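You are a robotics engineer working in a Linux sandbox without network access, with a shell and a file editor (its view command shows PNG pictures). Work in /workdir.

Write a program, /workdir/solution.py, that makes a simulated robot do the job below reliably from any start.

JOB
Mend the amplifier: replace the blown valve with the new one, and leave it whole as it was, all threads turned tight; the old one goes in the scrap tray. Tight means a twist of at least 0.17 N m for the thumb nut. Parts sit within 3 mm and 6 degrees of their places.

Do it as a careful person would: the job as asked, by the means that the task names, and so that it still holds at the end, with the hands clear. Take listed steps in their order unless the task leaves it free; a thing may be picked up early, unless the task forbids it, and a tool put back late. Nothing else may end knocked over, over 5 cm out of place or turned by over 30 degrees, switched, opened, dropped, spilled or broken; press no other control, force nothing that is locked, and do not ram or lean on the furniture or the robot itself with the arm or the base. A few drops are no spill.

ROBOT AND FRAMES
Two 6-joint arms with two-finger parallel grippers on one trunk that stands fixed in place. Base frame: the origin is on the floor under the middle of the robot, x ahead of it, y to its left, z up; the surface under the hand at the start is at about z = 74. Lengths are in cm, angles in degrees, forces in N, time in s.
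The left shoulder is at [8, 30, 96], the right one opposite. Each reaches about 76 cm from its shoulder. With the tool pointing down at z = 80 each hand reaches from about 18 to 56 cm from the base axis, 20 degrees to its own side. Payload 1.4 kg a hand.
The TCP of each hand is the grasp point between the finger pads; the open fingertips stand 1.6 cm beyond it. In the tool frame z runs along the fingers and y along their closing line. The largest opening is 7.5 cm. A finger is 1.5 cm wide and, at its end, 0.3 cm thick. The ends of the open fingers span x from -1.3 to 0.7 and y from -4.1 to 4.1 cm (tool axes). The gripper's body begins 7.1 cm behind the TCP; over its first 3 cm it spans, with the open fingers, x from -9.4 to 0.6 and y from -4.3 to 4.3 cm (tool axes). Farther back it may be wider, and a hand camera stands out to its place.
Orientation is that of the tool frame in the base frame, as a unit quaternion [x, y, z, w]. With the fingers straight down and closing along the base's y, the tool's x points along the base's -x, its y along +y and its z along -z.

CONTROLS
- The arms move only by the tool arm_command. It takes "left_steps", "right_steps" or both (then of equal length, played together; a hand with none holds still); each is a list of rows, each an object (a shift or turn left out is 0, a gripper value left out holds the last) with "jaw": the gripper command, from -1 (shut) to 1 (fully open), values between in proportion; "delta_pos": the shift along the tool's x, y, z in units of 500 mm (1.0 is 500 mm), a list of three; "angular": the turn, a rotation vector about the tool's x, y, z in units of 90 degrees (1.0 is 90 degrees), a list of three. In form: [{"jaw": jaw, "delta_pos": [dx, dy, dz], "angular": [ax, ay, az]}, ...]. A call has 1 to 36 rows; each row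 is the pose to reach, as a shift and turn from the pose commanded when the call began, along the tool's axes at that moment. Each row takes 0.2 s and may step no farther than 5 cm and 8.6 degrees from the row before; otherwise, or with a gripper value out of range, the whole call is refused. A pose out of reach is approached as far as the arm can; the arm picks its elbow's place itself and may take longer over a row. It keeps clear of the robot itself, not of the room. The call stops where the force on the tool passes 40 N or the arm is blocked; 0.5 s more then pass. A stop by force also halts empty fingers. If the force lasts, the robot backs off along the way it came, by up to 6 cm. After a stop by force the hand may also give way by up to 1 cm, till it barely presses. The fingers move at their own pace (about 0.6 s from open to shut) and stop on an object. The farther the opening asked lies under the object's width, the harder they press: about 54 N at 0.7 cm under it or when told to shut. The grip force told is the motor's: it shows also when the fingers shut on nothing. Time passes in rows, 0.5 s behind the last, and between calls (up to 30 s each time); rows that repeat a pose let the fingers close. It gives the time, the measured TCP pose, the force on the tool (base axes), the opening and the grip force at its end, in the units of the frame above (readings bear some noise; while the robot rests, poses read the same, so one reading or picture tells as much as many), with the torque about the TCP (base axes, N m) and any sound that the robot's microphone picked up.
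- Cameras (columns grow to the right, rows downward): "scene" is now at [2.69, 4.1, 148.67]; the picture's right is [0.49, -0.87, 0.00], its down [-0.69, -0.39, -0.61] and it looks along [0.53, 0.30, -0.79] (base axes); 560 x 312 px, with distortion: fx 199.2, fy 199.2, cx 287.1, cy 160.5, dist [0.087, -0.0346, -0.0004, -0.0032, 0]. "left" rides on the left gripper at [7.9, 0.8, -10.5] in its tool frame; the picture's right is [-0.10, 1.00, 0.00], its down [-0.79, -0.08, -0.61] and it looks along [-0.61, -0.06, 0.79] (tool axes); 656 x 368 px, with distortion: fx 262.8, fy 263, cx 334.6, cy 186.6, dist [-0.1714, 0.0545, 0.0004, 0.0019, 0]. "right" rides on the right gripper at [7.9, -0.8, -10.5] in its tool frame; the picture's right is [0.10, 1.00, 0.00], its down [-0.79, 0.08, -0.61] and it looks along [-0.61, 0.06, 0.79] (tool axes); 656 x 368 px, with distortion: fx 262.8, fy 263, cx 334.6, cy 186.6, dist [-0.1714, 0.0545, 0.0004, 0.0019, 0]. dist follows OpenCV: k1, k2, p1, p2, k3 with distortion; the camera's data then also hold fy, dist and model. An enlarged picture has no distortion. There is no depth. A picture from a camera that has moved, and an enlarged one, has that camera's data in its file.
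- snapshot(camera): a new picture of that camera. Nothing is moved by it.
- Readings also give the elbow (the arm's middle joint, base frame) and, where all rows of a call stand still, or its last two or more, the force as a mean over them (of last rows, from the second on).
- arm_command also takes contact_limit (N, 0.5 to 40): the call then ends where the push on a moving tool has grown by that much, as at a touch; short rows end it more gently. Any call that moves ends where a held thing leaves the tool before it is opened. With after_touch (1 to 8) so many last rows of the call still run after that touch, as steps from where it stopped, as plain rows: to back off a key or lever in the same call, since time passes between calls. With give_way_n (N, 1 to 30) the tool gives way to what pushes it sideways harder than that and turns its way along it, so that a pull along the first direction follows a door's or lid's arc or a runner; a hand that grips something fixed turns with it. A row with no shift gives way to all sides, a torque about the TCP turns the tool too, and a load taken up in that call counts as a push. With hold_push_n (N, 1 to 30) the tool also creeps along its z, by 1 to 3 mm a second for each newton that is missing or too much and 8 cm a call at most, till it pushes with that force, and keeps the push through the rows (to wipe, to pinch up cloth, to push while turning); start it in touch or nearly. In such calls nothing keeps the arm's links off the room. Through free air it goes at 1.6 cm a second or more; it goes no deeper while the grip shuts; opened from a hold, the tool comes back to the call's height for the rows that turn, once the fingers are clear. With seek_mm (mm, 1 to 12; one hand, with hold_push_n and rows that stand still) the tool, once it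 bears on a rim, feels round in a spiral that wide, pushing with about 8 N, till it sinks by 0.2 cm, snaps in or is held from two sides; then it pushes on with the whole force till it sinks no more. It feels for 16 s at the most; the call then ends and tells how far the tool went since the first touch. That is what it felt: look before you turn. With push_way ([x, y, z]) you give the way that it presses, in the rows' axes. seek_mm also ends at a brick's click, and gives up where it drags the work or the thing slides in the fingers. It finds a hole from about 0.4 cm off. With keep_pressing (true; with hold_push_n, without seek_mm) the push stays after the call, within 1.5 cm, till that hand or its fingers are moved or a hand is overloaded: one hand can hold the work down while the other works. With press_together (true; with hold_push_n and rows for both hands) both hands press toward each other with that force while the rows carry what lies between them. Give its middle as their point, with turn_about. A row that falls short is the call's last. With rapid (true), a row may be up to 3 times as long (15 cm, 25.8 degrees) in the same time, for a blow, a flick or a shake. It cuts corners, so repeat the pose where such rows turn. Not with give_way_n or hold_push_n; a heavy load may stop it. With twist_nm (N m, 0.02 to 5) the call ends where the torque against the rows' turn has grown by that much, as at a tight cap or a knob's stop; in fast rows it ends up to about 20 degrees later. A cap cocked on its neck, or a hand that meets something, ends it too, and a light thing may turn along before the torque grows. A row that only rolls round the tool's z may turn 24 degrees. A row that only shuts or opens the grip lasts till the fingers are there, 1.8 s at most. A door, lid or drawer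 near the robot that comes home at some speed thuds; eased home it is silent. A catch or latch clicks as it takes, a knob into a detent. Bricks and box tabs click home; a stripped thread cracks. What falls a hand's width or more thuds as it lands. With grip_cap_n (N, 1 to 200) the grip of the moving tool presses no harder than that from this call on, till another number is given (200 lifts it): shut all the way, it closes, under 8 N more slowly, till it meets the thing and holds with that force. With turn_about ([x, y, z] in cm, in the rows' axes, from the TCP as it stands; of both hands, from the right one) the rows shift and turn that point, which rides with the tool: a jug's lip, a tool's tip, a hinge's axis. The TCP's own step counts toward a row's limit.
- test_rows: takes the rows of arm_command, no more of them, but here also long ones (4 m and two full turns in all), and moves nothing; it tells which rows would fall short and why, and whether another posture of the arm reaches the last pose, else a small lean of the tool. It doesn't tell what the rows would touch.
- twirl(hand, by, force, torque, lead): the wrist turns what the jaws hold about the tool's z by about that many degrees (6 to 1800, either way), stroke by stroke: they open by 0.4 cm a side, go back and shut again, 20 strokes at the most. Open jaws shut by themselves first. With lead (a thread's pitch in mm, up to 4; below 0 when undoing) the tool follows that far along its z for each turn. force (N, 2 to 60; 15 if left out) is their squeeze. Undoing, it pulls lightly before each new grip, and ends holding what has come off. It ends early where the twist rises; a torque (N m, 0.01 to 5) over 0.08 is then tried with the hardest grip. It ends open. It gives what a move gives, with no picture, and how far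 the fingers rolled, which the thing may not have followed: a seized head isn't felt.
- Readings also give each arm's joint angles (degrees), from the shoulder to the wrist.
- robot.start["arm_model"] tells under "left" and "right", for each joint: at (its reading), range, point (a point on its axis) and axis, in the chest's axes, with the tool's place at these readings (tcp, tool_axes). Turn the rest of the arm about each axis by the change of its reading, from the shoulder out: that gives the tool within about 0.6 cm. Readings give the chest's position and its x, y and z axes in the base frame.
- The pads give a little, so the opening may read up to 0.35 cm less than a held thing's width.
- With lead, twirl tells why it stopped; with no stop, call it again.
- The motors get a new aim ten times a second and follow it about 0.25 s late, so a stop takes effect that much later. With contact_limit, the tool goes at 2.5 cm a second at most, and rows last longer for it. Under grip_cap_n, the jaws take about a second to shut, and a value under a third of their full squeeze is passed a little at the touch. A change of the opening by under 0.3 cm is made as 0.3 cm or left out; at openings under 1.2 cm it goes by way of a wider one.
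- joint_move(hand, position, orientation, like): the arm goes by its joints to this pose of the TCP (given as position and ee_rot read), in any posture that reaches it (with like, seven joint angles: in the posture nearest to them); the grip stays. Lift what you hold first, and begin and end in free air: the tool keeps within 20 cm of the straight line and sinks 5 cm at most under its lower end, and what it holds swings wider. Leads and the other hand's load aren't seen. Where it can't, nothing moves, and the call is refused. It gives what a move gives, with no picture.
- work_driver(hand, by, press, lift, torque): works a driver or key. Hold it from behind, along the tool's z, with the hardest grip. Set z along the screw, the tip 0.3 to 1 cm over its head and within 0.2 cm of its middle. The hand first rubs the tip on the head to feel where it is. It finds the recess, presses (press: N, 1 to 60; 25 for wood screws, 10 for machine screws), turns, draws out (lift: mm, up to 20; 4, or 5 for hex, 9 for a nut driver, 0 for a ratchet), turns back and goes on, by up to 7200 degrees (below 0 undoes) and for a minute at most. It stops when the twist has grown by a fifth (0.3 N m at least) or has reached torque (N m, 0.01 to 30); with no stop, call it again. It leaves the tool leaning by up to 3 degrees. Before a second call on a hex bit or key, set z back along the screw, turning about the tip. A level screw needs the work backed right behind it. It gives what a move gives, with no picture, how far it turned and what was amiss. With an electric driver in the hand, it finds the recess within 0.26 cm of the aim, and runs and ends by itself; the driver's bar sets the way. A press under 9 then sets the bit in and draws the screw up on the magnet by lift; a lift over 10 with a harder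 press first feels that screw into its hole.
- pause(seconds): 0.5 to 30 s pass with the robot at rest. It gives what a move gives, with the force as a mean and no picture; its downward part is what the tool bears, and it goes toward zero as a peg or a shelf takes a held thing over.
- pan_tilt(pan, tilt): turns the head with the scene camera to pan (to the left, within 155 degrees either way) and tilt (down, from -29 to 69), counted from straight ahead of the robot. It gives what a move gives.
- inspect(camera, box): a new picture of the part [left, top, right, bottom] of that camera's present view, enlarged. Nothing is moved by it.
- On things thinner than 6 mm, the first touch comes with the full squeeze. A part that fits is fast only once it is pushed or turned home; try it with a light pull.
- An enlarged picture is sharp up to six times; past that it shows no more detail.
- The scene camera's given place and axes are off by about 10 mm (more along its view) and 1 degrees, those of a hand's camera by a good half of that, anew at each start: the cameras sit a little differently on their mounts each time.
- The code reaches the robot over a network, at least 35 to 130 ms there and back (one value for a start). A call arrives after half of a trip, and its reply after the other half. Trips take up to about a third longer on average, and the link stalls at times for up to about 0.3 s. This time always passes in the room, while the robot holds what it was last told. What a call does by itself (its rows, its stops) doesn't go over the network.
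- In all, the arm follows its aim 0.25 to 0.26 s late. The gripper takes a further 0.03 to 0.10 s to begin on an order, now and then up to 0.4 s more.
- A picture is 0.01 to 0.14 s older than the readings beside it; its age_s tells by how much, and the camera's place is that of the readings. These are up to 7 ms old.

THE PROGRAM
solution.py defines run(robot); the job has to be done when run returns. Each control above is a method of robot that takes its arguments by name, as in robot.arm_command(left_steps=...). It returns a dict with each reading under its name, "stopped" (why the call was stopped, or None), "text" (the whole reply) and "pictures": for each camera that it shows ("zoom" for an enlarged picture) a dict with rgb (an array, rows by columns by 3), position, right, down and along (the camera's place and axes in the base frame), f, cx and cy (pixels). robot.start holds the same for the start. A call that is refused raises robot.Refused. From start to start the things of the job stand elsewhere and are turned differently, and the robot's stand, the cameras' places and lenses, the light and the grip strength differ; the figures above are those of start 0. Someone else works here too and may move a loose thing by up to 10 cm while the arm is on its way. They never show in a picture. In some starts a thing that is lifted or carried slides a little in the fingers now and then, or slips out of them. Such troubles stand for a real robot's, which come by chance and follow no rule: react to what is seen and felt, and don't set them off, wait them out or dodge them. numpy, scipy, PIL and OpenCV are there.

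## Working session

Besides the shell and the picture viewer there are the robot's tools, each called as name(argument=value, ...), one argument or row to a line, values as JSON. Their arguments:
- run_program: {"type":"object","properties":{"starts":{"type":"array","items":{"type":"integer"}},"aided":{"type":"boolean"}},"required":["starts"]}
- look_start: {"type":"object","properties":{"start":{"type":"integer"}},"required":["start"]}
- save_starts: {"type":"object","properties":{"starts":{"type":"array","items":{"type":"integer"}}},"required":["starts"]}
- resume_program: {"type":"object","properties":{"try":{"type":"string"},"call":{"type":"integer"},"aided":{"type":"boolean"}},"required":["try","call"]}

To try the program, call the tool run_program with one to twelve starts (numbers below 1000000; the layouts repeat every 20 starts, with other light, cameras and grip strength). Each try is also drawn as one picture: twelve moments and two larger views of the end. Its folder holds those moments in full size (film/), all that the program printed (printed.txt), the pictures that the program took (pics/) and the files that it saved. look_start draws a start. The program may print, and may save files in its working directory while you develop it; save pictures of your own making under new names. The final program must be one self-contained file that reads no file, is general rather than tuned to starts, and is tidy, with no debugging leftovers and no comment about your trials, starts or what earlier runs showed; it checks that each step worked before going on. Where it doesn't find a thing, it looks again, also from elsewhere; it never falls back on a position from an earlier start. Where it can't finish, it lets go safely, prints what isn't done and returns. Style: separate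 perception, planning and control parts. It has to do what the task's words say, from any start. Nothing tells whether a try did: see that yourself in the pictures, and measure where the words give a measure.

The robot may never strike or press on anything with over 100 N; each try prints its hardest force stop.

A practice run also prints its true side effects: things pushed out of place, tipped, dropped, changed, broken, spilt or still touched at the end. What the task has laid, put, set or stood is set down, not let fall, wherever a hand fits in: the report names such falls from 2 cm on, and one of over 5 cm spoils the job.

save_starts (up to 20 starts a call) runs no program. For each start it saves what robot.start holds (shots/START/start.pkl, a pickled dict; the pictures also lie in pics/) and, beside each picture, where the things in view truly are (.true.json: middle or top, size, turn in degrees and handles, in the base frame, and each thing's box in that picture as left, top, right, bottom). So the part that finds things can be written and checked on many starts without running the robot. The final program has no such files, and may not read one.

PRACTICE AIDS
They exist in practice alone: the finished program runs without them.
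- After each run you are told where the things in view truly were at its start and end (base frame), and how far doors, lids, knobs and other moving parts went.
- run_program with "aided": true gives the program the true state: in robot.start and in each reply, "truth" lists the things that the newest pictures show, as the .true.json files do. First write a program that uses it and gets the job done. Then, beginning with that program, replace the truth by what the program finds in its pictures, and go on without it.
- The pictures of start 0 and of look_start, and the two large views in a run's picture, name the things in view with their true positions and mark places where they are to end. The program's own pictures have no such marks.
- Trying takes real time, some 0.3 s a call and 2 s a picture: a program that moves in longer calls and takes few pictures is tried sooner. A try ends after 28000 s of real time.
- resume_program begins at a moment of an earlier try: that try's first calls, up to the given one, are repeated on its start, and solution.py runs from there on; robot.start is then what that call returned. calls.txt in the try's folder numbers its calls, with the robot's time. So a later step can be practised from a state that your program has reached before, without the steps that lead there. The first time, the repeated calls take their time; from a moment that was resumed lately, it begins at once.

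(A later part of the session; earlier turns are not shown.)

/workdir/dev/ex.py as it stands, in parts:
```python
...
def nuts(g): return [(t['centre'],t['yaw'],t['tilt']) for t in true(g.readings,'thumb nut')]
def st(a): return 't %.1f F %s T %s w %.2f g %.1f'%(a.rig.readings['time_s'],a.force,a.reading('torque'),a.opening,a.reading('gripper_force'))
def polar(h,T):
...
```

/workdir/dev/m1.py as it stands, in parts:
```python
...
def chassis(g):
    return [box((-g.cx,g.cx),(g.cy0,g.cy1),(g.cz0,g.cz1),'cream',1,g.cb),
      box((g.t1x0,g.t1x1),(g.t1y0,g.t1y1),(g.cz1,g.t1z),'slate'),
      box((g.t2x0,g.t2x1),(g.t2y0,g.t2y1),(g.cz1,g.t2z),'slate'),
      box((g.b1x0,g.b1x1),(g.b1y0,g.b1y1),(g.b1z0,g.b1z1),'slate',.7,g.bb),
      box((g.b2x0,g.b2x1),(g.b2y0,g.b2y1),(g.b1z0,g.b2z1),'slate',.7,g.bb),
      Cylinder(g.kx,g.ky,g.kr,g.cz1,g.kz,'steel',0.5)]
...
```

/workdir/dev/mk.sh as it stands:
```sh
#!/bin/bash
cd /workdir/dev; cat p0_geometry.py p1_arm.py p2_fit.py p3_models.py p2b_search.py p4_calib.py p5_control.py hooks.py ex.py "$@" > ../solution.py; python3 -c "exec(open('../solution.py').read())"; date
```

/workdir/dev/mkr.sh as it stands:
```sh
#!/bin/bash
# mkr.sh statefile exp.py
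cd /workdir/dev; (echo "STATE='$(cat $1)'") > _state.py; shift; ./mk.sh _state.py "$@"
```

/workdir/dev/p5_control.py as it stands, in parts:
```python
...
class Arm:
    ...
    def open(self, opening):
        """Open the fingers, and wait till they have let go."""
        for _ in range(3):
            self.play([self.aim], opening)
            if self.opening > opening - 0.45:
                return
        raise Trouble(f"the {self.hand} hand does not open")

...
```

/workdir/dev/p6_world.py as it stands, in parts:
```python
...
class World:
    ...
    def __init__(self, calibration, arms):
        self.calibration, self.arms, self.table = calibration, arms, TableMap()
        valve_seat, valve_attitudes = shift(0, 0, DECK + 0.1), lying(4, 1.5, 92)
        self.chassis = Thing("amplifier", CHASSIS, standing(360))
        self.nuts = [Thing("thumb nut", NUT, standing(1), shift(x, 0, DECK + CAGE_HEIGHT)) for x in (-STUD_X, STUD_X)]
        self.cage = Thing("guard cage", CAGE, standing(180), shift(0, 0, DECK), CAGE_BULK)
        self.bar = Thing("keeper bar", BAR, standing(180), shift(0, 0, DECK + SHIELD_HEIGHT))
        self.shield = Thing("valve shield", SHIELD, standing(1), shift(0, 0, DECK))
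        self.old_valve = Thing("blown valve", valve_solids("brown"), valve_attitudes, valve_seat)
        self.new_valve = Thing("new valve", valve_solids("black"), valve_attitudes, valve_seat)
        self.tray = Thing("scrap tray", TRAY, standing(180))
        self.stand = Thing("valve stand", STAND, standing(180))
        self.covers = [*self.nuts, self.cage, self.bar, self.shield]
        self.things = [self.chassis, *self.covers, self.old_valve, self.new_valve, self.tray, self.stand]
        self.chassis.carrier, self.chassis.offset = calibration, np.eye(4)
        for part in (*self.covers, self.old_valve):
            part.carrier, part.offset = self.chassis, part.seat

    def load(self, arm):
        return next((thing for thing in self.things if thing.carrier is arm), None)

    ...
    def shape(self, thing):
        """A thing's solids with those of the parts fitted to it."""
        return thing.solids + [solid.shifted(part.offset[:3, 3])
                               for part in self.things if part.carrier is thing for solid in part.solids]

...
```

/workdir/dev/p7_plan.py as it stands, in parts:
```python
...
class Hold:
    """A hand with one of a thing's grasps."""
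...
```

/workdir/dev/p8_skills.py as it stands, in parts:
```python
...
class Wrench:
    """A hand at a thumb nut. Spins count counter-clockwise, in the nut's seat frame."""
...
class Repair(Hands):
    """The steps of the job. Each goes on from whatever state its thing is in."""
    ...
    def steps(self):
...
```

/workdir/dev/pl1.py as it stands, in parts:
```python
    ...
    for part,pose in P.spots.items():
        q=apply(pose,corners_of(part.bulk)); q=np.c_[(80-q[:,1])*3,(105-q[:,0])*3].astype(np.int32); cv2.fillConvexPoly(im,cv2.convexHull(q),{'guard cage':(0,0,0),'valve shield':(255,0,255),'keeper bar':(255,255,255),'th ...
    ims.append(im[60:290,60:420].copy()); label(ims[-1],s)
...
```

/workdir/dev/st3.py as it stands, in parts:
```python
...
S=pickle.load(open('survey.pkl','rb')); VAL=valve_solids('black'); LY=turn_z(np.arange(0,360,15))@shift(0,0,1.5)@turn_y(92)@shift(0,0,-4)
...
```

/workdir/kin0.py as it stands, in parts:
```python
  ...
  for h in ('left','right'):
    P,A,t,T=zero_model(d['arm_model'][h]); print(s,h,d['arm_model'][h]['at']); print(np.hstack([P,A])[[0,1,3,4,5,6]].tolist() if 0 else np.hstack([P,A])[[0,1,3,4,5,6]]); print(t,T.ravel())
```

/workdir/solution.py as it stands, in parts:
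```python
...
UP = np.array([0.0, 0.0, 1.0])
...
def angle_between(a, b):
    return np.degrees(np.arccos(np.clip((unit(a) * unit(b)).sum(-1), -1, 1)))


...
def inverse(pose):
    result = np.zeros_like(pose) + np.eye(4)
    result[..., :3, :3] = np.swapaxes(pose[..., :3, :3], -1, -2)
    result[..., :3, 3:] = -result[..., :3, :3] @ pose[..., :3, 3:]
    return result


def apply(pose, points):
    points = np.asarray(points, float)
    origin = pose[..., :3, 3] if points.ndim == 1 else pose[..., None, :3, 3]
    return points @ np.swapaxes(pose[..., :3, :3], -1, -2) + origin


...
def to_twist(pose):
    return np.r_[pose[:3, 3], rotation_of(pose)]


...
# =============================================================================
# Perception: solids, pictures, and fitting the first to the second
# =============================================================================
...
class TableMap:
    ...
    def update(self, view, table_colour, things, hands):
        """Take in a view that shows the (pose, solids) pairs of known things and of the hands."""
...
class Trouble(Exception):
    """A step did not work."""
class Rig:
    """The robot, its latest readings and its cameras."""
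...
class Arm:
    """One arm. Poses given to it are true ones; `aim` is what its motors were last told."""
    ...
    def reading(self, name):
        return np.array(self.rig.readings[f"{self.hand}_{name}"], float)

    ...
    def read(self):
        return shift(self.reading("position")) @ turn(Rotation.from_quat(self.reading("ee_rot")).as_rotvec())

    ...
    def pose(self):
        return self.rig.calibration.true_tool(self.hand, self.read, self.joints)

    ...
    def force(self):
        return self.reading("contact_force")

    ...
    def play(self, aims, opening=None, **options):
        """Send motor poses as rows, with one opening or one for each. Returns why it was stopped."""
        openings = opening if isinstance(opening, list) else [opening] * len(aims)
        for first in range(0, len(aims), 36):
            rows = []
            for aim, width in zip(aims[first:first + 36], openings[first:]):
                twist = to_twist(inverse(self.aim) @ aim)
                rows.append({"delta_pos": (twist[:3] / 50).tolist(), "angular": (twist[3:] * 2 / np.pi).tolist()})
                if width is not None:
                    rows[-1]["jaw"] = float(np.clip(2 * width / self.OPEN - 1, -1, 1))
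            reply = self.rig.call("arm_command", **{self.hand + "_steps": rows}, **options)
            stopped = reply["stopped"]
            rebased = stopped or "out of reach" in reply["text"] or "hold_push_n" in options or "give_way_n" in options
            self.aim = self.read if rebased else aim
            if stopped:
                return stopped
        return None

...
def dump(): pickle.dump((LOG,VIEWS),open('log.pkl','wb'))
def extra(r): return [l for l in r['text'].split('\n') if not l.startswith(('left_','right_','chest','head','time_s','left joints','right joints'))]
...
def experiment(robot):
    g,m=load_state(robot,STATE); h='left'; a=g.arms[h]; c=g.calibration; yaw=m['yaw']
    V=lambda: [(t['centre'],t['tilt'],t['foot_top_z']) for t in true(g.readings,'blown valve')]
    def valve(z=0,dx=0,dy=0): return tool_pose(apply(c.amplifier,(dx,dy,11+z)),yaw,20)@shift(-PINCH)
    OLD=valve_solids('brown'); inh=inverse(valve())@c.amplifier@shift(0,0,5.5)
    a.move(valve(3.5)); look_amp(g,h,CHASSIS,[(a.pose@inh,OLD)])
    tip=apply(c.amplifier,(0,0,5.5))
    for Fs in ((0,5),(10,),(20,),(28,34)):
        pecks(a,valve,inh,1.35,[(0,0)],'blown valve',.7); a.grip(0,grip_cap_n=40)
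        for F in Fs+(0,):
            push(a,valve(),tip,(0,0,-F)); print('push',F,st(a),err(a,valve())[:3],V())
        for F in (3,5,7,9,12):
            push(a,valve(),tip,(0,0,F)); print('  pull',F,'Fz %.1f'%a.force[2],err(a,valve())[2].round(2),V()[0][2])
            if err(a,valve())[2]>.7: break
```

```bash
cd /workdir/dev && mkdir -p old/exp && mv e[0-9]*.py ex.py t[0-9]*.py m[0-9].py _state.py mkr.sh old/exp/ 2>/dev/null; cp hooks.py old/exp/hooks_old.py
cat > hooks.py <<'EOF'


# ---- development hooks ----
import base64, pickle, sys, time, traceback, zlib
np.set_printoptions(precision=2, suppress=True, linewidth=190)
LOG, VIEWS, DEPTH, JOB = [], [], [0], []
TRACE = []
def note(*a):
    t = LOG[-1][2].get('time_s', 0) if LOG else 0
    TRACE.append('%4d %6.1f ' % (len(LOG) + BASE[0], t) + '  ' * DEPTH[0] + ' '.join(map(str, a)))
    with open('trace.txt', 'a') as f: f.write(TRACE[-1] + '\n')
BASE = [0]
_call = Rig.call
def _logged(self, name, **k):
    r = _call(self, name, **k)
    LOG.append((name, k, {a: b for a, b in r.items() if a != 'pictures'}))
    if r.get('stopped'): note('!! stopped:', r['stopped'])
    if 'out of reach' in r.get('text', ''): note('!! OUT OF REACH', [l for l in r['text'].split('\n') if 'out of reach' in l][0][50:200])
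    if r.get('heard'): note('heard', r['heard'])
    return r
Rig.call = _logged
_pic = Rig.picture
def _logpic(self, camera, *a, **k):
    v = _pic(self, camera, *a, **k); v.n = len(LOG) + BASE[0]
    W = JOB[0].world
    VIEWS.append(dict(n=v.n, jpg=cv2.imencode('.png', v.rgb.astype(np.uint8))[1], f=v.f, centre=v.centre, pose=v.pose.copy(), reported=v.reported, camera=camera, joints=v.joints,
        tools={h: a.pose for h, a in self.arms.items()}, openings={h: a.opening for h, a in self.arms.items()}, amp=self.calibration.amplifier, mount=dict(self.calibration.mount),
        truth=LOG[-1][2].get('truth'), state=get_state(JOB[0], False), readings={a: b for a, b in self.readings.items() if a not in ('pictures', 'truth', 'text', 'arm_model')}))
    return v
Rig.picture = _logpic
def tw(T):
    t = to_twist(T); return np.r_[t[:3], np.degrees(t[3:])]
def truth_of(name):
    for _, _, r in LOG[:-3:-1]:
        found = [t for t in r.get('truth') or [] if t['name'] == name and 'centre' in t]
        if found: return found
    return []
MID = {'thumb nut': 0.65, 'guard cage': 6.3, 'keeper bar': 0.4, 'valve shield': 4.4, 'blown valve': 3.9, 'new valve': 3.9, 'scrap tray': 1.5, 'valve stand': 0.9}
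def versus(thing):
    if thing is None or thing.name not in MID or thing.offset is None or (thing.carrier is not None and not JOB[0].world.chassis.known): return ''
    mine = apply(thing.pose, (0, 0, MID[thing.name])); ts = truth_of(thing.name)
    if not ts: return '%s at %s' % (thing.name, mine)
    t = min(ts, key=lambda t: np.linalg.norm(mine - t['centre']))
    return '%s at %s err %s tilt %.1f/%s' % (thing.name, mine, mine - t['centre'], angle_between(thing.pose[:3, 2], UP), t.get('tilt'))
def brief(x):
    if isinstance(x, Thing): return x.name
    if isinstance(x, Arm): return x.hand
    if isinstance(x, Hold): return '%s%d' % (x.hand[0], x.grasp)
    if isinstance(x, Transfer): return '>'.join(map(brief, x.holds)) + ' cost %.1f' % x.cost
    if isinstance(x, Fit): return 'fit %.2f/%.0f' % (x.support, x.amount)
    if isinstance(x, View): return 'view%d' % x.n
    if isinstance(x, np.ndarray) and x.shape == (4, 4): return '@%s' % np.round(x[:3, 3], 1)
    if isinstance(x, (tuple, list)): return '(' + ','.join(map(brief, x[:4])) + ')'
    if isinstance(x, (float, np.floating)): return '%.2f' % x
    if isinstance(x, (int, str, bool, np.integer, np.bool_, type(None), np.ndarray)): return str(x)
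    return '.'
def traced(cls, name, enter=True, check=False):
    if not hasattr(cls, name): return
    f = getattr(cls, name)
    def g(self, *a, **k):
        head = name + '(' + ', '.join(map(brief, a)) + ')'; t0 = time.process_time()
        if enter: note(head)
        DEPTH[0] += 1
        try: r = f(self, *a, **k)
        finally: DEPTH[0] -= 1
        thing = next((x for x in a if isinstance(x, Thing)), None); cpu = time.process_time() - t0
        if not enter or check: note('  ->' if enter else head + ' ->', brief(r) if r is not None or not check else '', versus(thing) if check else '', 'cpu %.1f' % cpu if cpu > 1.5 and not enter else '')
        return r
    setattr(cls, name, g)
for n in 'wake prepare take_off scrap fit_part fit_nut finish recover back_off give_up calibrate survey unscrew bring hand_over press_home check_seated fetch roll_closer shift_valve'.split(): traced(Repair, n)
for n in 'grasp lift set_down mate'.split(): traced(Repair, n, True, True)
for n in 'sight sight_load release find_in'.split(): traced(Repair, n, False, True)
for n in 'travel'.split(): traced(Repair, n, False)
for n in 'observe_amplifier fit_fingers fit_resting fit_gripped fit_seated tray_is_filled'.split(): traced(World, n, False)
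for n in 'transfer strokes pressing allot_spots'.split(): traced(Planner, n, False)
for n in 'twist comes_off'.split(): traced(Wrench, n, False)
traced(HoleSearch, 'missed', False)
_close = Arm.close
def _closed(self, force):
    _close(self, force); note('close', force, 'width %.2f grip %.1f' % (self.opening, self.reading('gripper_force')))
Arm.close = _closed
_push = Arm.push
def _pushed(self, pose, point, force):
    _push(self, pose, point, force); note('push', force, 'moved', tw(inverse(pose) @ self.pose)[3:], self.pose[:3, 3] - pose[:3, 3], 'F', self.reading('contact_force'))
Arm.push = _pushed
_stroke = Wrench.stroke
def _stroked(self, *a):
    r = _stroke(self, *a); note('stroke', brief(a), 'w %.2f tz %.2f' % (self.arm.opening, self.arm.reading('torque')[2]), 'F', self.arm.reading('contact_force'), versus(self.nut)); return r
Wrench.stroke = _stroked
_bias = Repair.learn_bias
def _biased(self, arm, part):
    _bias(self, arm, part); note('bias', tw(part.bias), versus(part))
Repair.learn_bias = _biased
_init = Trouble.__init__
def _troubled(self, *a):
    _init(self, *a); note('!! TROUBLE', *a)
Trouble.__init__ = _troubled
def everything(W): return [W.chassis, *W.covers, W.old_valve, W.new_valve, W.tray, W.stand]
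def get_state(J, table=True):
    W, g = J.world, J.rig; T = everything(W)
    def who(c): return c.hand if isinstance(c, Arm) else 'chassis' if c is W.chassis else None if c is None else 'cal'
    import copy
    return dict(cal=copy.deepcopy(g.calibration.__dict__), aims={h: (a.aim, a.droop) for h, a in g.arms.items()},
        things=[({k: v for k, v in t.__dict__.items() if k in ('known', 'offset', 'grasp', 'bias')}, who(t.carrier), t in W.things) for t in T],
        spots={T.index(t): p for t, p in J.planner.spots.items()}, holds={T.index(t): (h.hand, int(h.grasp)) for t, h in J.holds.items()},
        table={k: getattr(W.table, k).astype(np.uint8) for k in ('bare', 'tops', 'bound', 'heights') if hasattr(W.table, k)} if table else None,
        lenses={k: {a: (b if a != 'rgb' else b.shape) for a, b in v.items()} for k, v in g.lenses.items()})
def set_state(J, d):
    W, g = J.world, J.rig; T = everything(W); g.calibration.__dict__.update(d['cal'])
    for h, a in g.arms.items(): a.aim, a.droop = d['aims'][h]
    for t, (v, c, present) in zip(T, d['things']):
        t.__dict__.update(v); t.carrier = {'chassis': W.chassis, 'cal': g.calibration, None: None, **g.arms}[c]
    W.things = [t for t, x in zip(T, d['things']) if x[2]]
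    J.planner.spots = {T[i]: p for i, p in d['spots'].items()}; J.holds = {T[i]: Hold(*h) for i, h in d['holds'].items()}
    g.lenses = {k: {a: (b if a != 'rgb' else np.zeros(b, np.uint8)) for a, b in v.items()} for k, v in d['lenses'].items()}
    if d['table']:
        for k, v in d['table'].items(): setattr(W.table, k, v.astype(bool if k == 'bare' else float))
        if 'heights' in d['table']:
            empty = W.table.heights[..., None] <= np.arange(W.table.distances.shape[2])
            if not empty.all(): W.table.distances = ndimage.distance_transform_edt(empty, (0.5, 0.5, 1))
RESUME, LAST, PATIENCE = None, 99, 99
def run(robot):
    if RESUME: robot.start.setdefault('pictures', {})
    J = Repair(Rig(robot)); JOB.append(J); steps = J.steps(); first = 0; STATES = {}
    if RESUME:
        first, BASE[0], d = pickle.loads(zlib.decompress(base64.b64decode(RESUME))); set_state(J, d); J.wake = lambda *a: None
    def wrapped(i, step):
        def f(thing):
            if i not in STATES: STATES[i] = (i, len(LOG) + BASE[0], get_state(J)); note('== step', i)
            if sum('TROUBLE' in l for l in TRACE) > PATIENCE: raise SystemError('patience')
            step(thing)
        return f
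    J.steps = lambda: [(l, wrapped(i, s), t) for i, (l, s, t) in enumerate(steps)][first:LAST + 1]
    try:
        undone = J.run(); print('undone:', undone, 'time', LOG[-1][2]['time_s'])
        STATES[LAST + 1] = (LAST + 1, len(LOG) + BASE[0], get_state(J))
    except Exception:
        note(traceback.format_exc()); print(traceback.format_exc()[-600:])
    pickle.dump((LOG, VIEWS, STATES), open('log.pkl', 'wb'))
EOF
cat > mk.py <<'EOF'
#!/usr/bin/env python3
"""mk.py final | mk.py dev [last=N] [patience=N] [resume=RUN:STEP] [extra.py]"""
import sys,pickle,zlib,base64,glob,os
os.chdir('/workdir/dev')
MODS='p0_geometry p1_arm p2_fit p3_models p2b_search p4_calib p6_world p7_plan p5_control p8_skills'.split()
def source(): return ''.join(open(m+'.py').read() for m in MODS)
if __name__=='__main__':
    s=source()
    if sys.argv[1]=='dev':
        s+=open('hooks.py').read()
        for a in sys.argv[2:]:
            if a.endswith('.py'): s+='\n'+open(a).read(); continue
            k,v=a.split('=')
            if k=='resume':
                r,st=v.split(':'); d=glob.glob('/workdir/runs/%s*'%r)[0]; S=pickle.load(open(d+'/log.pkl','rb'))[2][int(st)]
                s+='\nRESUME=%r\n'%base64.b64encode(zlib.compress(pickle.dumps(S))).decode(); print('resume',os.path.basename(d),'call',S[1])
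            else: s+='\n%s=%s\n'%(k.upper(),v)
    open('../solution.py','w').write(s); exec(compile(s,'solution.py','exec'),{'__name__':'__main__'}); os.system('date')
EOF
chmod +x mk.py; rm mk.sh; ./mk.py dev patience=2; (OMP_NUM_THREADS=1 timeout 550 python3 pl1.py 2>&1 | cut -c1-170)
```

```text
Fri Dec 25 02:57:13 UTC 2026
Traceback (most recent call last):
  File "/workdir/dev/pl1.py", line 1, in <module>
    exec(open('st3.py').read().split("\nif __name__")[0])
    ~~~~^^^^^^^^^^^^^^^^^^^^^^^^^^^^^^^^^^^^^^^^^^^^^^^^^
  File "<string>", line 1, in <module>
  File "<string>", line 2, in <module>
FileNotFoundError: [Errno 2] No such file or directory: 'ex.py'
```

```bash
cd /workdir/dev && cat st3.py | head -8; head -5 st1.py v1.py; cat ld.py dbg.py; grep -l "ex.py" *.py
```

```text
exec(open('st1.py').read().split("\nif __name__")[0])
S=pickle.load(open('survey.pkl','rb')); VAL=valve_solids('black'); LY=turn_z(np.arange(0,360,15))@shift(0,0,1.5)@turn_y(92)@shift(0,0,-4)
def bodies(s):
    d=things(s); B=[(S[s]['amp'],FULL),(T(d['scrap tray']),TRAY),(S[s]['valve'],VAL)]
    if 'valve stand' in d: B.append((T(d['valve stand']),STAND))
    return B
def tmap(s,hand=False):
    L,V=survey(s); M=TableMap(); w=mkview(V[2]); w.pose=S[s]['C']@w.pose; M.update(w,table_colour_in(w,table_grid((50,0),26,1).reshape(-1,3)),bodies(s),[(np.eye(4),TRUNK)]); return M,w
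==> st1.py <==
exec(open('v1.py').read().split("if __name__")[0])
exec('def placed'+open('ex.py').read().split('def placed')[1].split('def hands')[0])
def tray_solids(L=6.5,W=5,H=3,t=.4):
    return [box((-L,L),(-W,W),(0,.4),'blue',0)]+[box((-L,L),sorted((s*W,s*(W-t))),(0,H),'blue') for s in(-1,1)]+[box(sorted((s*L,s*(L-t))),(-W,W),(0,H),'blue') for s in(-1,1)]
STAND=[box((-5.2,5.2),(-2.5,2.5),(0,1.8),'wood')]

==> v1.py <==
exec(open('ld.py').read())
def survey(s): return load('01[67]_start%d'%s if s!=30 else '017_start30')
def G(v,g=.7): return np.ascontiguousarray((255*(v['rgb'][...,::-1]/255)**g).astype(np.uint8))
def label(im,t): cv2.putText(im,str(t),(4,16),0,.55,(0,255,255),1); return im
if __name__=='__main__':
import sys
for f in ('p0_geometry','p1_arm','p2_fit','p3_models','p2b_search','dbg'): exec(open('/workdir/dev/%s.py'%f).read())
def load(run):
    return pickle.load(open(sorted(glob.glob('/workdir/runs/%s*/log.pkl'%run))[-1],'rb'))
def mkview(v):
    w=View(dict(rgb=v['rgb'],f=v['f'],cx=v['centre'][0]+.5,cy=v['centre'][1]+.5,position=[0,0,0],along=[0,0,1],right=[1,0,0]),v['pose']); w.reported=v['reported']; w.camera=v['camera']; w.joints=v['joints']; w.n=v['n']; return w
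def readpose(r,h): return shift(r[h+'_position'])@turn(Rotation.from_quat(r[h+'_ee_rot']).as_rotvec())
import pickle,glob,os,sys,time
np.set_printoptions(precision=2,suppress=True,linewidth=170)
def overlay(view,bodies,others=(),scale=2,gamma=0.6,spacing=4,crop=None,text=None,flip=False):
    im=(255*(np.clip(view.rgb,0,255)/255)**gamma).astype(np.uint8)[...,::-1]
    im=np.ascontiguousarray(cv2.resize(im,None,fx=scale,fy=scale,interpolation=cv2.INTER_CUBIC))
    for k,(p,s) in enumerate(bodies):
        e=Edges(view,p,s,list(others)+[b for j,b in enumerate(bodies) if j!=k],spacing)
        for q,sg in zip(e.pixels,e.signed):
            cv2.circle(im,tuple(np.rint(((q+.5)*scale-.5)*16).astype(int).tolist()),10,(0,255,0) if sg else (255,255,0),-1,cv2.LINE_AA,4)
    if crop is not None: im=np.ascontiguousarray(im[int(crop[1]*scale):int(crop[3]*scale),int(crop[0]*scale):int(crop[2]*scale)])
    if flip: im=np.ascontiguousarray(im[::-1,::-1])
    if text: cv2.putText(im,text,(4,16),0,0.55,(0,255,255),1)
    return im
def sheet(ims,cols=2,out='/workdir/pics/a.png'):
    h=max(i.shape[0] for i in ims); w=max(i.shape[1] for i in ims); o=[]
    for i in ims:
        c=np.zeros((h,w,3),np.uint8); c[:i.shape[0],:i.shape[1]]=i; o.append(c)
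    while len(o)%cols: o.append(o[0]*0)
    cv2.imwrite(out,np.vstack([np.hstack(o[i:i+cols]) for i in range(0,len(o),cols)]))
def tw(T):
    t=to_twist(T); return np.r_[t[:3],np.degrees(t[3:])]
def true(r,name): return [t for t in r.get('truth',[]) if t['name']==name and 'centre' in t]
def true_amp(r):
    c=true(r,'guard cage')[0]; a=true(r,'valve amplifier')[0]
    return shift(c['centre'][0],c['centre'][1],74)@turn_z(c['yaw'])
st1.py
```

run_program(
  starts=[6,2,14,7],
  aided=true,
)

```text
start 6: the program ran to its end; ended at 258 s after 116 calls; force stops 0; side effects: va nut0 is still touched; picture: runs/020_start6/film.png
truly, at the start (base frame, cm): valve amplifier middle [46.1, 17.4, 82.6], turned -100.0 degrees; guard cage middle [42.4, 18.0, 85.7], turned -100.0 degrees; new valve middle [50.1, -14.4, 75.5], turned 80.0 degrees; valve shield middle [42.4, 18.0, 83.8], turned -100.0 degrees; thumb nut middle [43.5, 24.7, 90.6], turned -100.0 degrees; thumb nut middle [41.2, 11.3, 90.6], turned -100.0 degrees; scrap tray top [43.1, -5.1, 74.4], turned 7.0 degrees; transistor middle [44.7, -40.0, 74.7], turned -90.0 degrees; white jack socket middle [50.7, -39.8, 74.7], turned -90.0 degrees; transistor middle [38.7, -46.2, 74.7], turned -90.0 degrees; yellow potentiometer middle [44.7, -46.2, 75.7], turned -90.0 degrees; blue potentiometer middle [50.7, -46.2, 75.7], turned -90.0 degrees; valve stand middle [56.9, -15.2, 74.9], turned -90.0 degrees; pedal battery middle [37.7, -53.2, 74.8], turned -90.0 degrees; circuit board middle [49.2, -53.2, 75.6], turned -90.0 degrees; parts rest middle [49.2, -53.2, 74.6], turned -90.0 degrees
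truly, at the end (base frame, cm): valve amplifier middle [46.1, 17.4, 82.6], turned -100.0 degrees; guard cage middle [42.4, 18.0, 85.7], turned -100.0 degrees; new valve middle [50.1, -14.4, 75.5], turned 80.0 degrees; valve shield middle [42.4, 18.0, 83.8], turned -100.0 degrees; thumb nut middle [43.8, 24.7, 94.2], turned 138.0 degrees; thumb nut middle [41.2, 11.3, 90.6], turned -100.0 degrees; scrap tray top [43.1, -5.1, 74.4], turned 7.0 degrees; pedal battery middle [37.7, -53.2, 74.8], turned -90.0 degrees; transistor middle [38.7, -46.2, 74.7], turned -90.0 degrees; yellow potentiometer middle [44.7, -46.2, 75.7], turned -90.0 degrees; scrap tray middle [43.1, -5.1, 75.5], turned -173.0 degrees; circuit board middle [49.2, -53.2, 75.6], turned -90.0 degrees; transistor middle [44.7, -40.0, 74.7], turned -90.0 degrees; parts rest middle [49.2, -53.2, 74.6], turned -90.0 degrees; pedal base middle [49.2, -64.0, 75.0], turned -90.0 degrees; blue potentiometer middle [50.7, -46.2, 75.7], turned -90.0 degrees
While taking off the thumb nut: the fingers lost the thumb nut.
While taking off the thumb nut: found no way to move the thumb nut.
While taking off the thumb nut: found no way to move the thumb nut.
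Traceback (most recent call last):
  File "solution.py", line 2598, in run
    undone = J.run(); print('undone:', undone, 'time', LOG[-1][2]['time_s'])
  File "solution.py", line 2451, in run
    step(thing)
    ~~~~^^^^^^^
  File "solution.py", line 2593, in f
    if sum('TROUBLE' in l for l in TRACE) > PATIENCE: raise SystemError('patience')
                                                      ^^^^^^^^^^^^^^^^^^^^^^^^^^^^^
SystemError: patience

start 2: the program ran to its end; ended at 404 s after 177 calls; force stops 0; side effects: none; picture: runs/020_start2/film.png
truly, at the start (base frame, cm): valve amplifier middle [50.6, 18.9, 82.6], turned -100.0 degrees; guard cage middle [46.8, 19.6, 85.7], turned -100.0 degrees; new valve middle [63.1, -8.2, 75.5], turned -149.0 degrees; valve shield middle [46.8, 19.6, 83.8], turned -100.0 degrees; thumb nut middle [48.0, 26.3, 90.6], turned -100.0 degrees; thumb nut middle [45.6, 12.9, 90.6], turned -100.0 degrees; scrap tray top [42.7, -10.8, 74.4], turned 90.0 degrees; transistor middle [44.7, -35.0, 74.7], turned -90.0 degrees; transistor middle [38.7, -41.2, 74.7], turned -90.0 degrees; white jack socket middle [50.7, -34.8, 74.7], turned -90.0 degrees; yellow potentiometer middle [44.7, -41.2, 75.7], turned -90.0 degrees; blue potentiometer middle [50.7, -41.2, 75.7], turned -90.0 degrees; black jack socket middle [56.7, -35.2, 74.7], turned -90.0 degrees; pedal battery middle [37.7, -48.2, 74.8], turned -90.0 degrees; scrap tray middle [42.7, -10.8, 75.5], turned -90.0 degrees; circuit board middle [49.2, -48.2, 75.6], turned -90.0 degrees
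truly, at the end (base frame, cm): valve amplifier middle [50.5, 18.9, 82.6], turned -100.0 degrees; guard cage middle [46.9, 19.5, 85.7], turned -100.0 degrees; new valve middle [63.1, -8.2, 75.5], turned -149.0 degrees; valve shield middle [46.8, 19.6, 83.8], turned -100.0 degrees; thumb nut middle [50.9, 39.7, 74.6], turned 145.0 degrees; thumb nut middle [45.6, 12.9, 91.2], turned -109.0 degrees; scrap tray top [42.7, -10.8, 74.4], turned 90.0 degrees; pedal battery middle [37.7, -48.2, 74.8], turned -90.0 degrees; yellow potentiometer middle [44.7, -41.2, 75.7], turned -90.0 degrees; circuit board middle [49.2, -48.2, 75.6], turned -90.0 degrees; pedal base middle [49.2, -59.0, 75.0], turned -90.0 degrees; parts rest middle [49.2, -48.2, 74.6], turned -90.0 degrees; pedal cover middle [49.2, -69.8, 75.5], turned -90.0 degrees; blue potentiometer middle [50.7, -41.2, 75.7], turned -90.0 degrees; white jack socket middle [50.7, -34.8, 74.7], turned -90.0 degrees; red potentiometer middle [56.7, -41.2, 75.7], turned -90.0 degrees
While taking off the thumb nut: the left arm was stopped (stopped in row 19 (left hand): the held thing left the tool; the commanded pose is now the measured one).
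While taking off the thumb nut: the left arm was stopped (stopped in row 24 (left hand): the held thing left the tool; the commanded pose is now the measured one).
While taking off the thumb nut: the left arm was stopped (stopped in row 23 (left hand): the held thing left the tool; the commanded pose is now the measured one).
Traceback (most recent call last):
  File "solution.py", line 2598, in run
    undone = J.run(); print('undone:', undone, 'time', LOG[-1][2]['time_s'])
  File "solution.py", line 2451, in run
    step(thing)
    ~~~~^^^^^^^
  File "solution.py", line 2593, in f
    if sum('TROUBLE' in l for l in TRACE) > PATIENCE: raise SystemError('patience')
                                                      ^^^^^^^^^^^^^^^^^^^^^^^^^^^^^
SystemError: patience

start 14: the program ran to its end; ended at 158 s after 80 calls; force stops 0; side effects: va nut0 is still touched; picture: runs/020_start14/film.png
truly, at the start (base frame, cm): valve amplifier middle [49.1, 7.7, 82.6], turned -109.0 degrees; guard cage middle [45.5, 9.0, 85.7], turned -109.0 degrees; new valve middle [65.2, 1.6, 75.6], turned -99.0 degrees; valve shield middle [45.5, 9.0, 83.8], turned -109.0 degrees; thumb nut middle [47.8, 15.4, 90.6], turned -109.0 degrees; thumb nut middle [43.3, 2.6, 90.6], turned -109.0 degrees; scrap tray top [52.7, -15.8, 74.4], turned 90.0 degrees; transistor middle [48.7, -46.2, 74.7], turned -90.0 degrees; scrap tray middle [52.7, -15.8, 75.5], turned -90.0 degrees; white jack socket middle [60.7, -39.8, 74.7], turned -90.0 degrees; pedal battery middle [47.7, -53.2, 74.8], turned -90.0 degrees; black jack socket middle [66.7, -40.2, 74.7], turned -90.0 degrees; circuit board middle [59.2, -53.2, 75.6], turned -90.0 degrees; parts rest middle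 [59.2, -53.2, 74.6], turned -90.0 degrees; valve stand middle [66.7, -15.2, 74.9], turned -90.0 degrees; pedal base middle [59.2, -64.0, 75.0], turned -90.0 degrees
truly, at the end (base frame, cm): valve amplifier middle [49.1, 7.7, 82.6], turned -109.0 degrees; guard cage middle [45.5, 9.0, 85.7], turned -109.0 degrees; new valve middle [65.2, 1.6, 75.6], turned -99.0 degrees; valve shield middle [45.5, 9.0, 83.8], turned -109.0 degrees; thumb nut middle [47.9, 15.3, 94.5], turned -115.0 degrees; thumb nut middle [43.3, 2.6, 90.6], turned -109.0 degrees; scrap tray top [52.7, -15.8, 74.4], turned 90.0 degrees; pedal battery middle [47.7, -53.2, 74.8], turned -90.0 degrees; transistor middle [48.7, -46.2, 74.7], turned -90.0 degrees; scrap tray middle [52.7, -15.8, 75.5], turned -90.0 degrees; valve stand middle [66.7, -15.2, 74.9], turned -90.0 degrees; leaflet middle [87.8, 14.7, 87.3], turned -107.0 degrees; yellow potentiometer middle [54.7, -46.2, 75.7], turned -90.0 degrees; transistor middle [54.7, -40.0, 74.7], turned -90.0 degrees; circuit board middle [59.2, -53.2, 75.6], turned -90.0 degrees; parts rest middle [59.2, -53.2, 74.6], turned -90.0 degrees
While taking off the thumb nut: found no way to move the thumb nut.
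While taking off the thumb nut: found no way to move the thumb nut.
While taking off the thumb nut: found no way to move the thumb nut.
Traceback (most recent call last):
  File "solution.py", line 2598, in run
    undone = J.run(); print('undone:', undone, 'time', LOG[-1][2]['time_s'])
  File "solution.py", line 2451, in run
    step(thing)
    ~~~~^^^^^^^
  File "solution.py", line 2593, in f
    if sum('TROUBLE' in l for l in TRACE) > PATIENCE: raise SystemError('patience')
                                                      ^^^^^^^^^^^^^^^^^^^^^^^^^^^^^
SystemError: patience

start 7: the program ran to its end; ended at 214 s after 111 calls; force stops 0; side effects: none; picture: runs/020_start7/film.png
truly, at the start (base frame, cm): valve amplifier middle [52.9, 12.4, 82.6], turned -82.0 degrees; guard cage middle [49.1, 11.9, 85.7], turned -82.0 degrees; new valve middle [61.8, -6.6, 75.6], turned 150.0 degrees; valve shield middle [49.1, 11.9, 83.8], turned -82.0 degrees; thumb nut middle [48.2, 18.7, 90.6], turned -82.0 degrees; thumb nut middle [50.0, 5.2, 90.6], turned -82.0 degrees; scrap tray top [42.2, -19.9, 74.4], turned -72.0 degrees; scrap tray middle [42.2, -19.9, 75.5], turned 108.0 degrees; valve stand middle [56.7, -25.2, 74.9], turned -90.0 degrees; transistor middle [44.7, -50.0, 74.7], turned -90.0 degrees; white jack socket middle [50.7, -49.8, 74.7], turned -90.0 degrees; black jack socket middle [56.7, -50.2, 74.7], turned -90.0 degrees; transistor middle [38.7, -56.2, 74.7], turned -90.0 degrees; yellow potentiometer middle [44.7, -56.2, 75.7], turned -90.0 degrees; blue potentiometer middle [50.7, -56.2, 75.7], turned -90.0 degrees; red potentiometer middle [56.7, -56.2, 75.7], turned -90.0 degrees
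truly, at the end (base frame, cm): valve amplifier middle [52.9, 12.4, 82.6], turned -82.0 degrees; guard cage middle [49.1, 11.9, 85.7], turned -82.0 degrees; new valve middle [61.8, -6.6, 75.6], turned 150.0 degrees; valve shield middle [49.1, 11.9, 83.8], turned -82.0 degrees; thumb nut middle [48.2, 18.7, 91.2], turned -132.0 degrees; thumb nut middle [50.0, 5.2, 90.6], turned -82.0 degrees; scrap tray top [42.2, -19.9, 74.4], turned -72.0 degrees; transistor middle [38.7, -56.2, 74.7], turned -90.0 degrees; pedal battery middle [37.7, -63.2, 74.8], turned -90.0 degrees; yellow potentiometer middle [44.7, -56.2, 75.7], turned -90.0 degrees; transistor middle [44.7, -50.0, 74.7], turned -90.0 degrees; circuit board middle [49.2, -63.2, 75.6], turned -90.0 degrees; blue potentiometer middle [50.7, -56.2, 75.7], turned -90.0 degrees; parts rest middle [49.2, -63.2, 74.6], turned -90.0 degrees; white jack socket middle [50.7, -49.8, 74.7], turned -90.0 degrees; pedal base middle [49.2, -74.0, 75.0], turned -90.0 degrees
While taking off the thumb nut: the left arm was stopped (stopped in row 20 (left hand): the held thing left the tool; the commanded pose is now the measured one).
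While taking off the thumb nut: the left arm was stopped (stopped in row 22 (left hand): the held thing left the tool; the commanded pose is now the measured one).
While taking off the thumb nut: the left arm was stopped (stopped in row 22 (left hand): the held thing left the tool; the commanded pose is now the measured one).
Traceback (most recent call last):
  File "solution.py", line 2598, in run
    undone = J.run(); print('undone:', undone, 'time', LOG[-1][2]['time_s'])
  File "solution.py", line 2451, in run
    step(thing)
    ~~~~^^^^^^^
  File "solution.py", line 2593, in f
    if sum('TROUBLE' in l for l in TRACE) > PATIENCE: raise SystemError('patience')
                                                      ^^^^^^^^^^^^^^^^^^^^^^^^^^^^^
SystemError: patience
```

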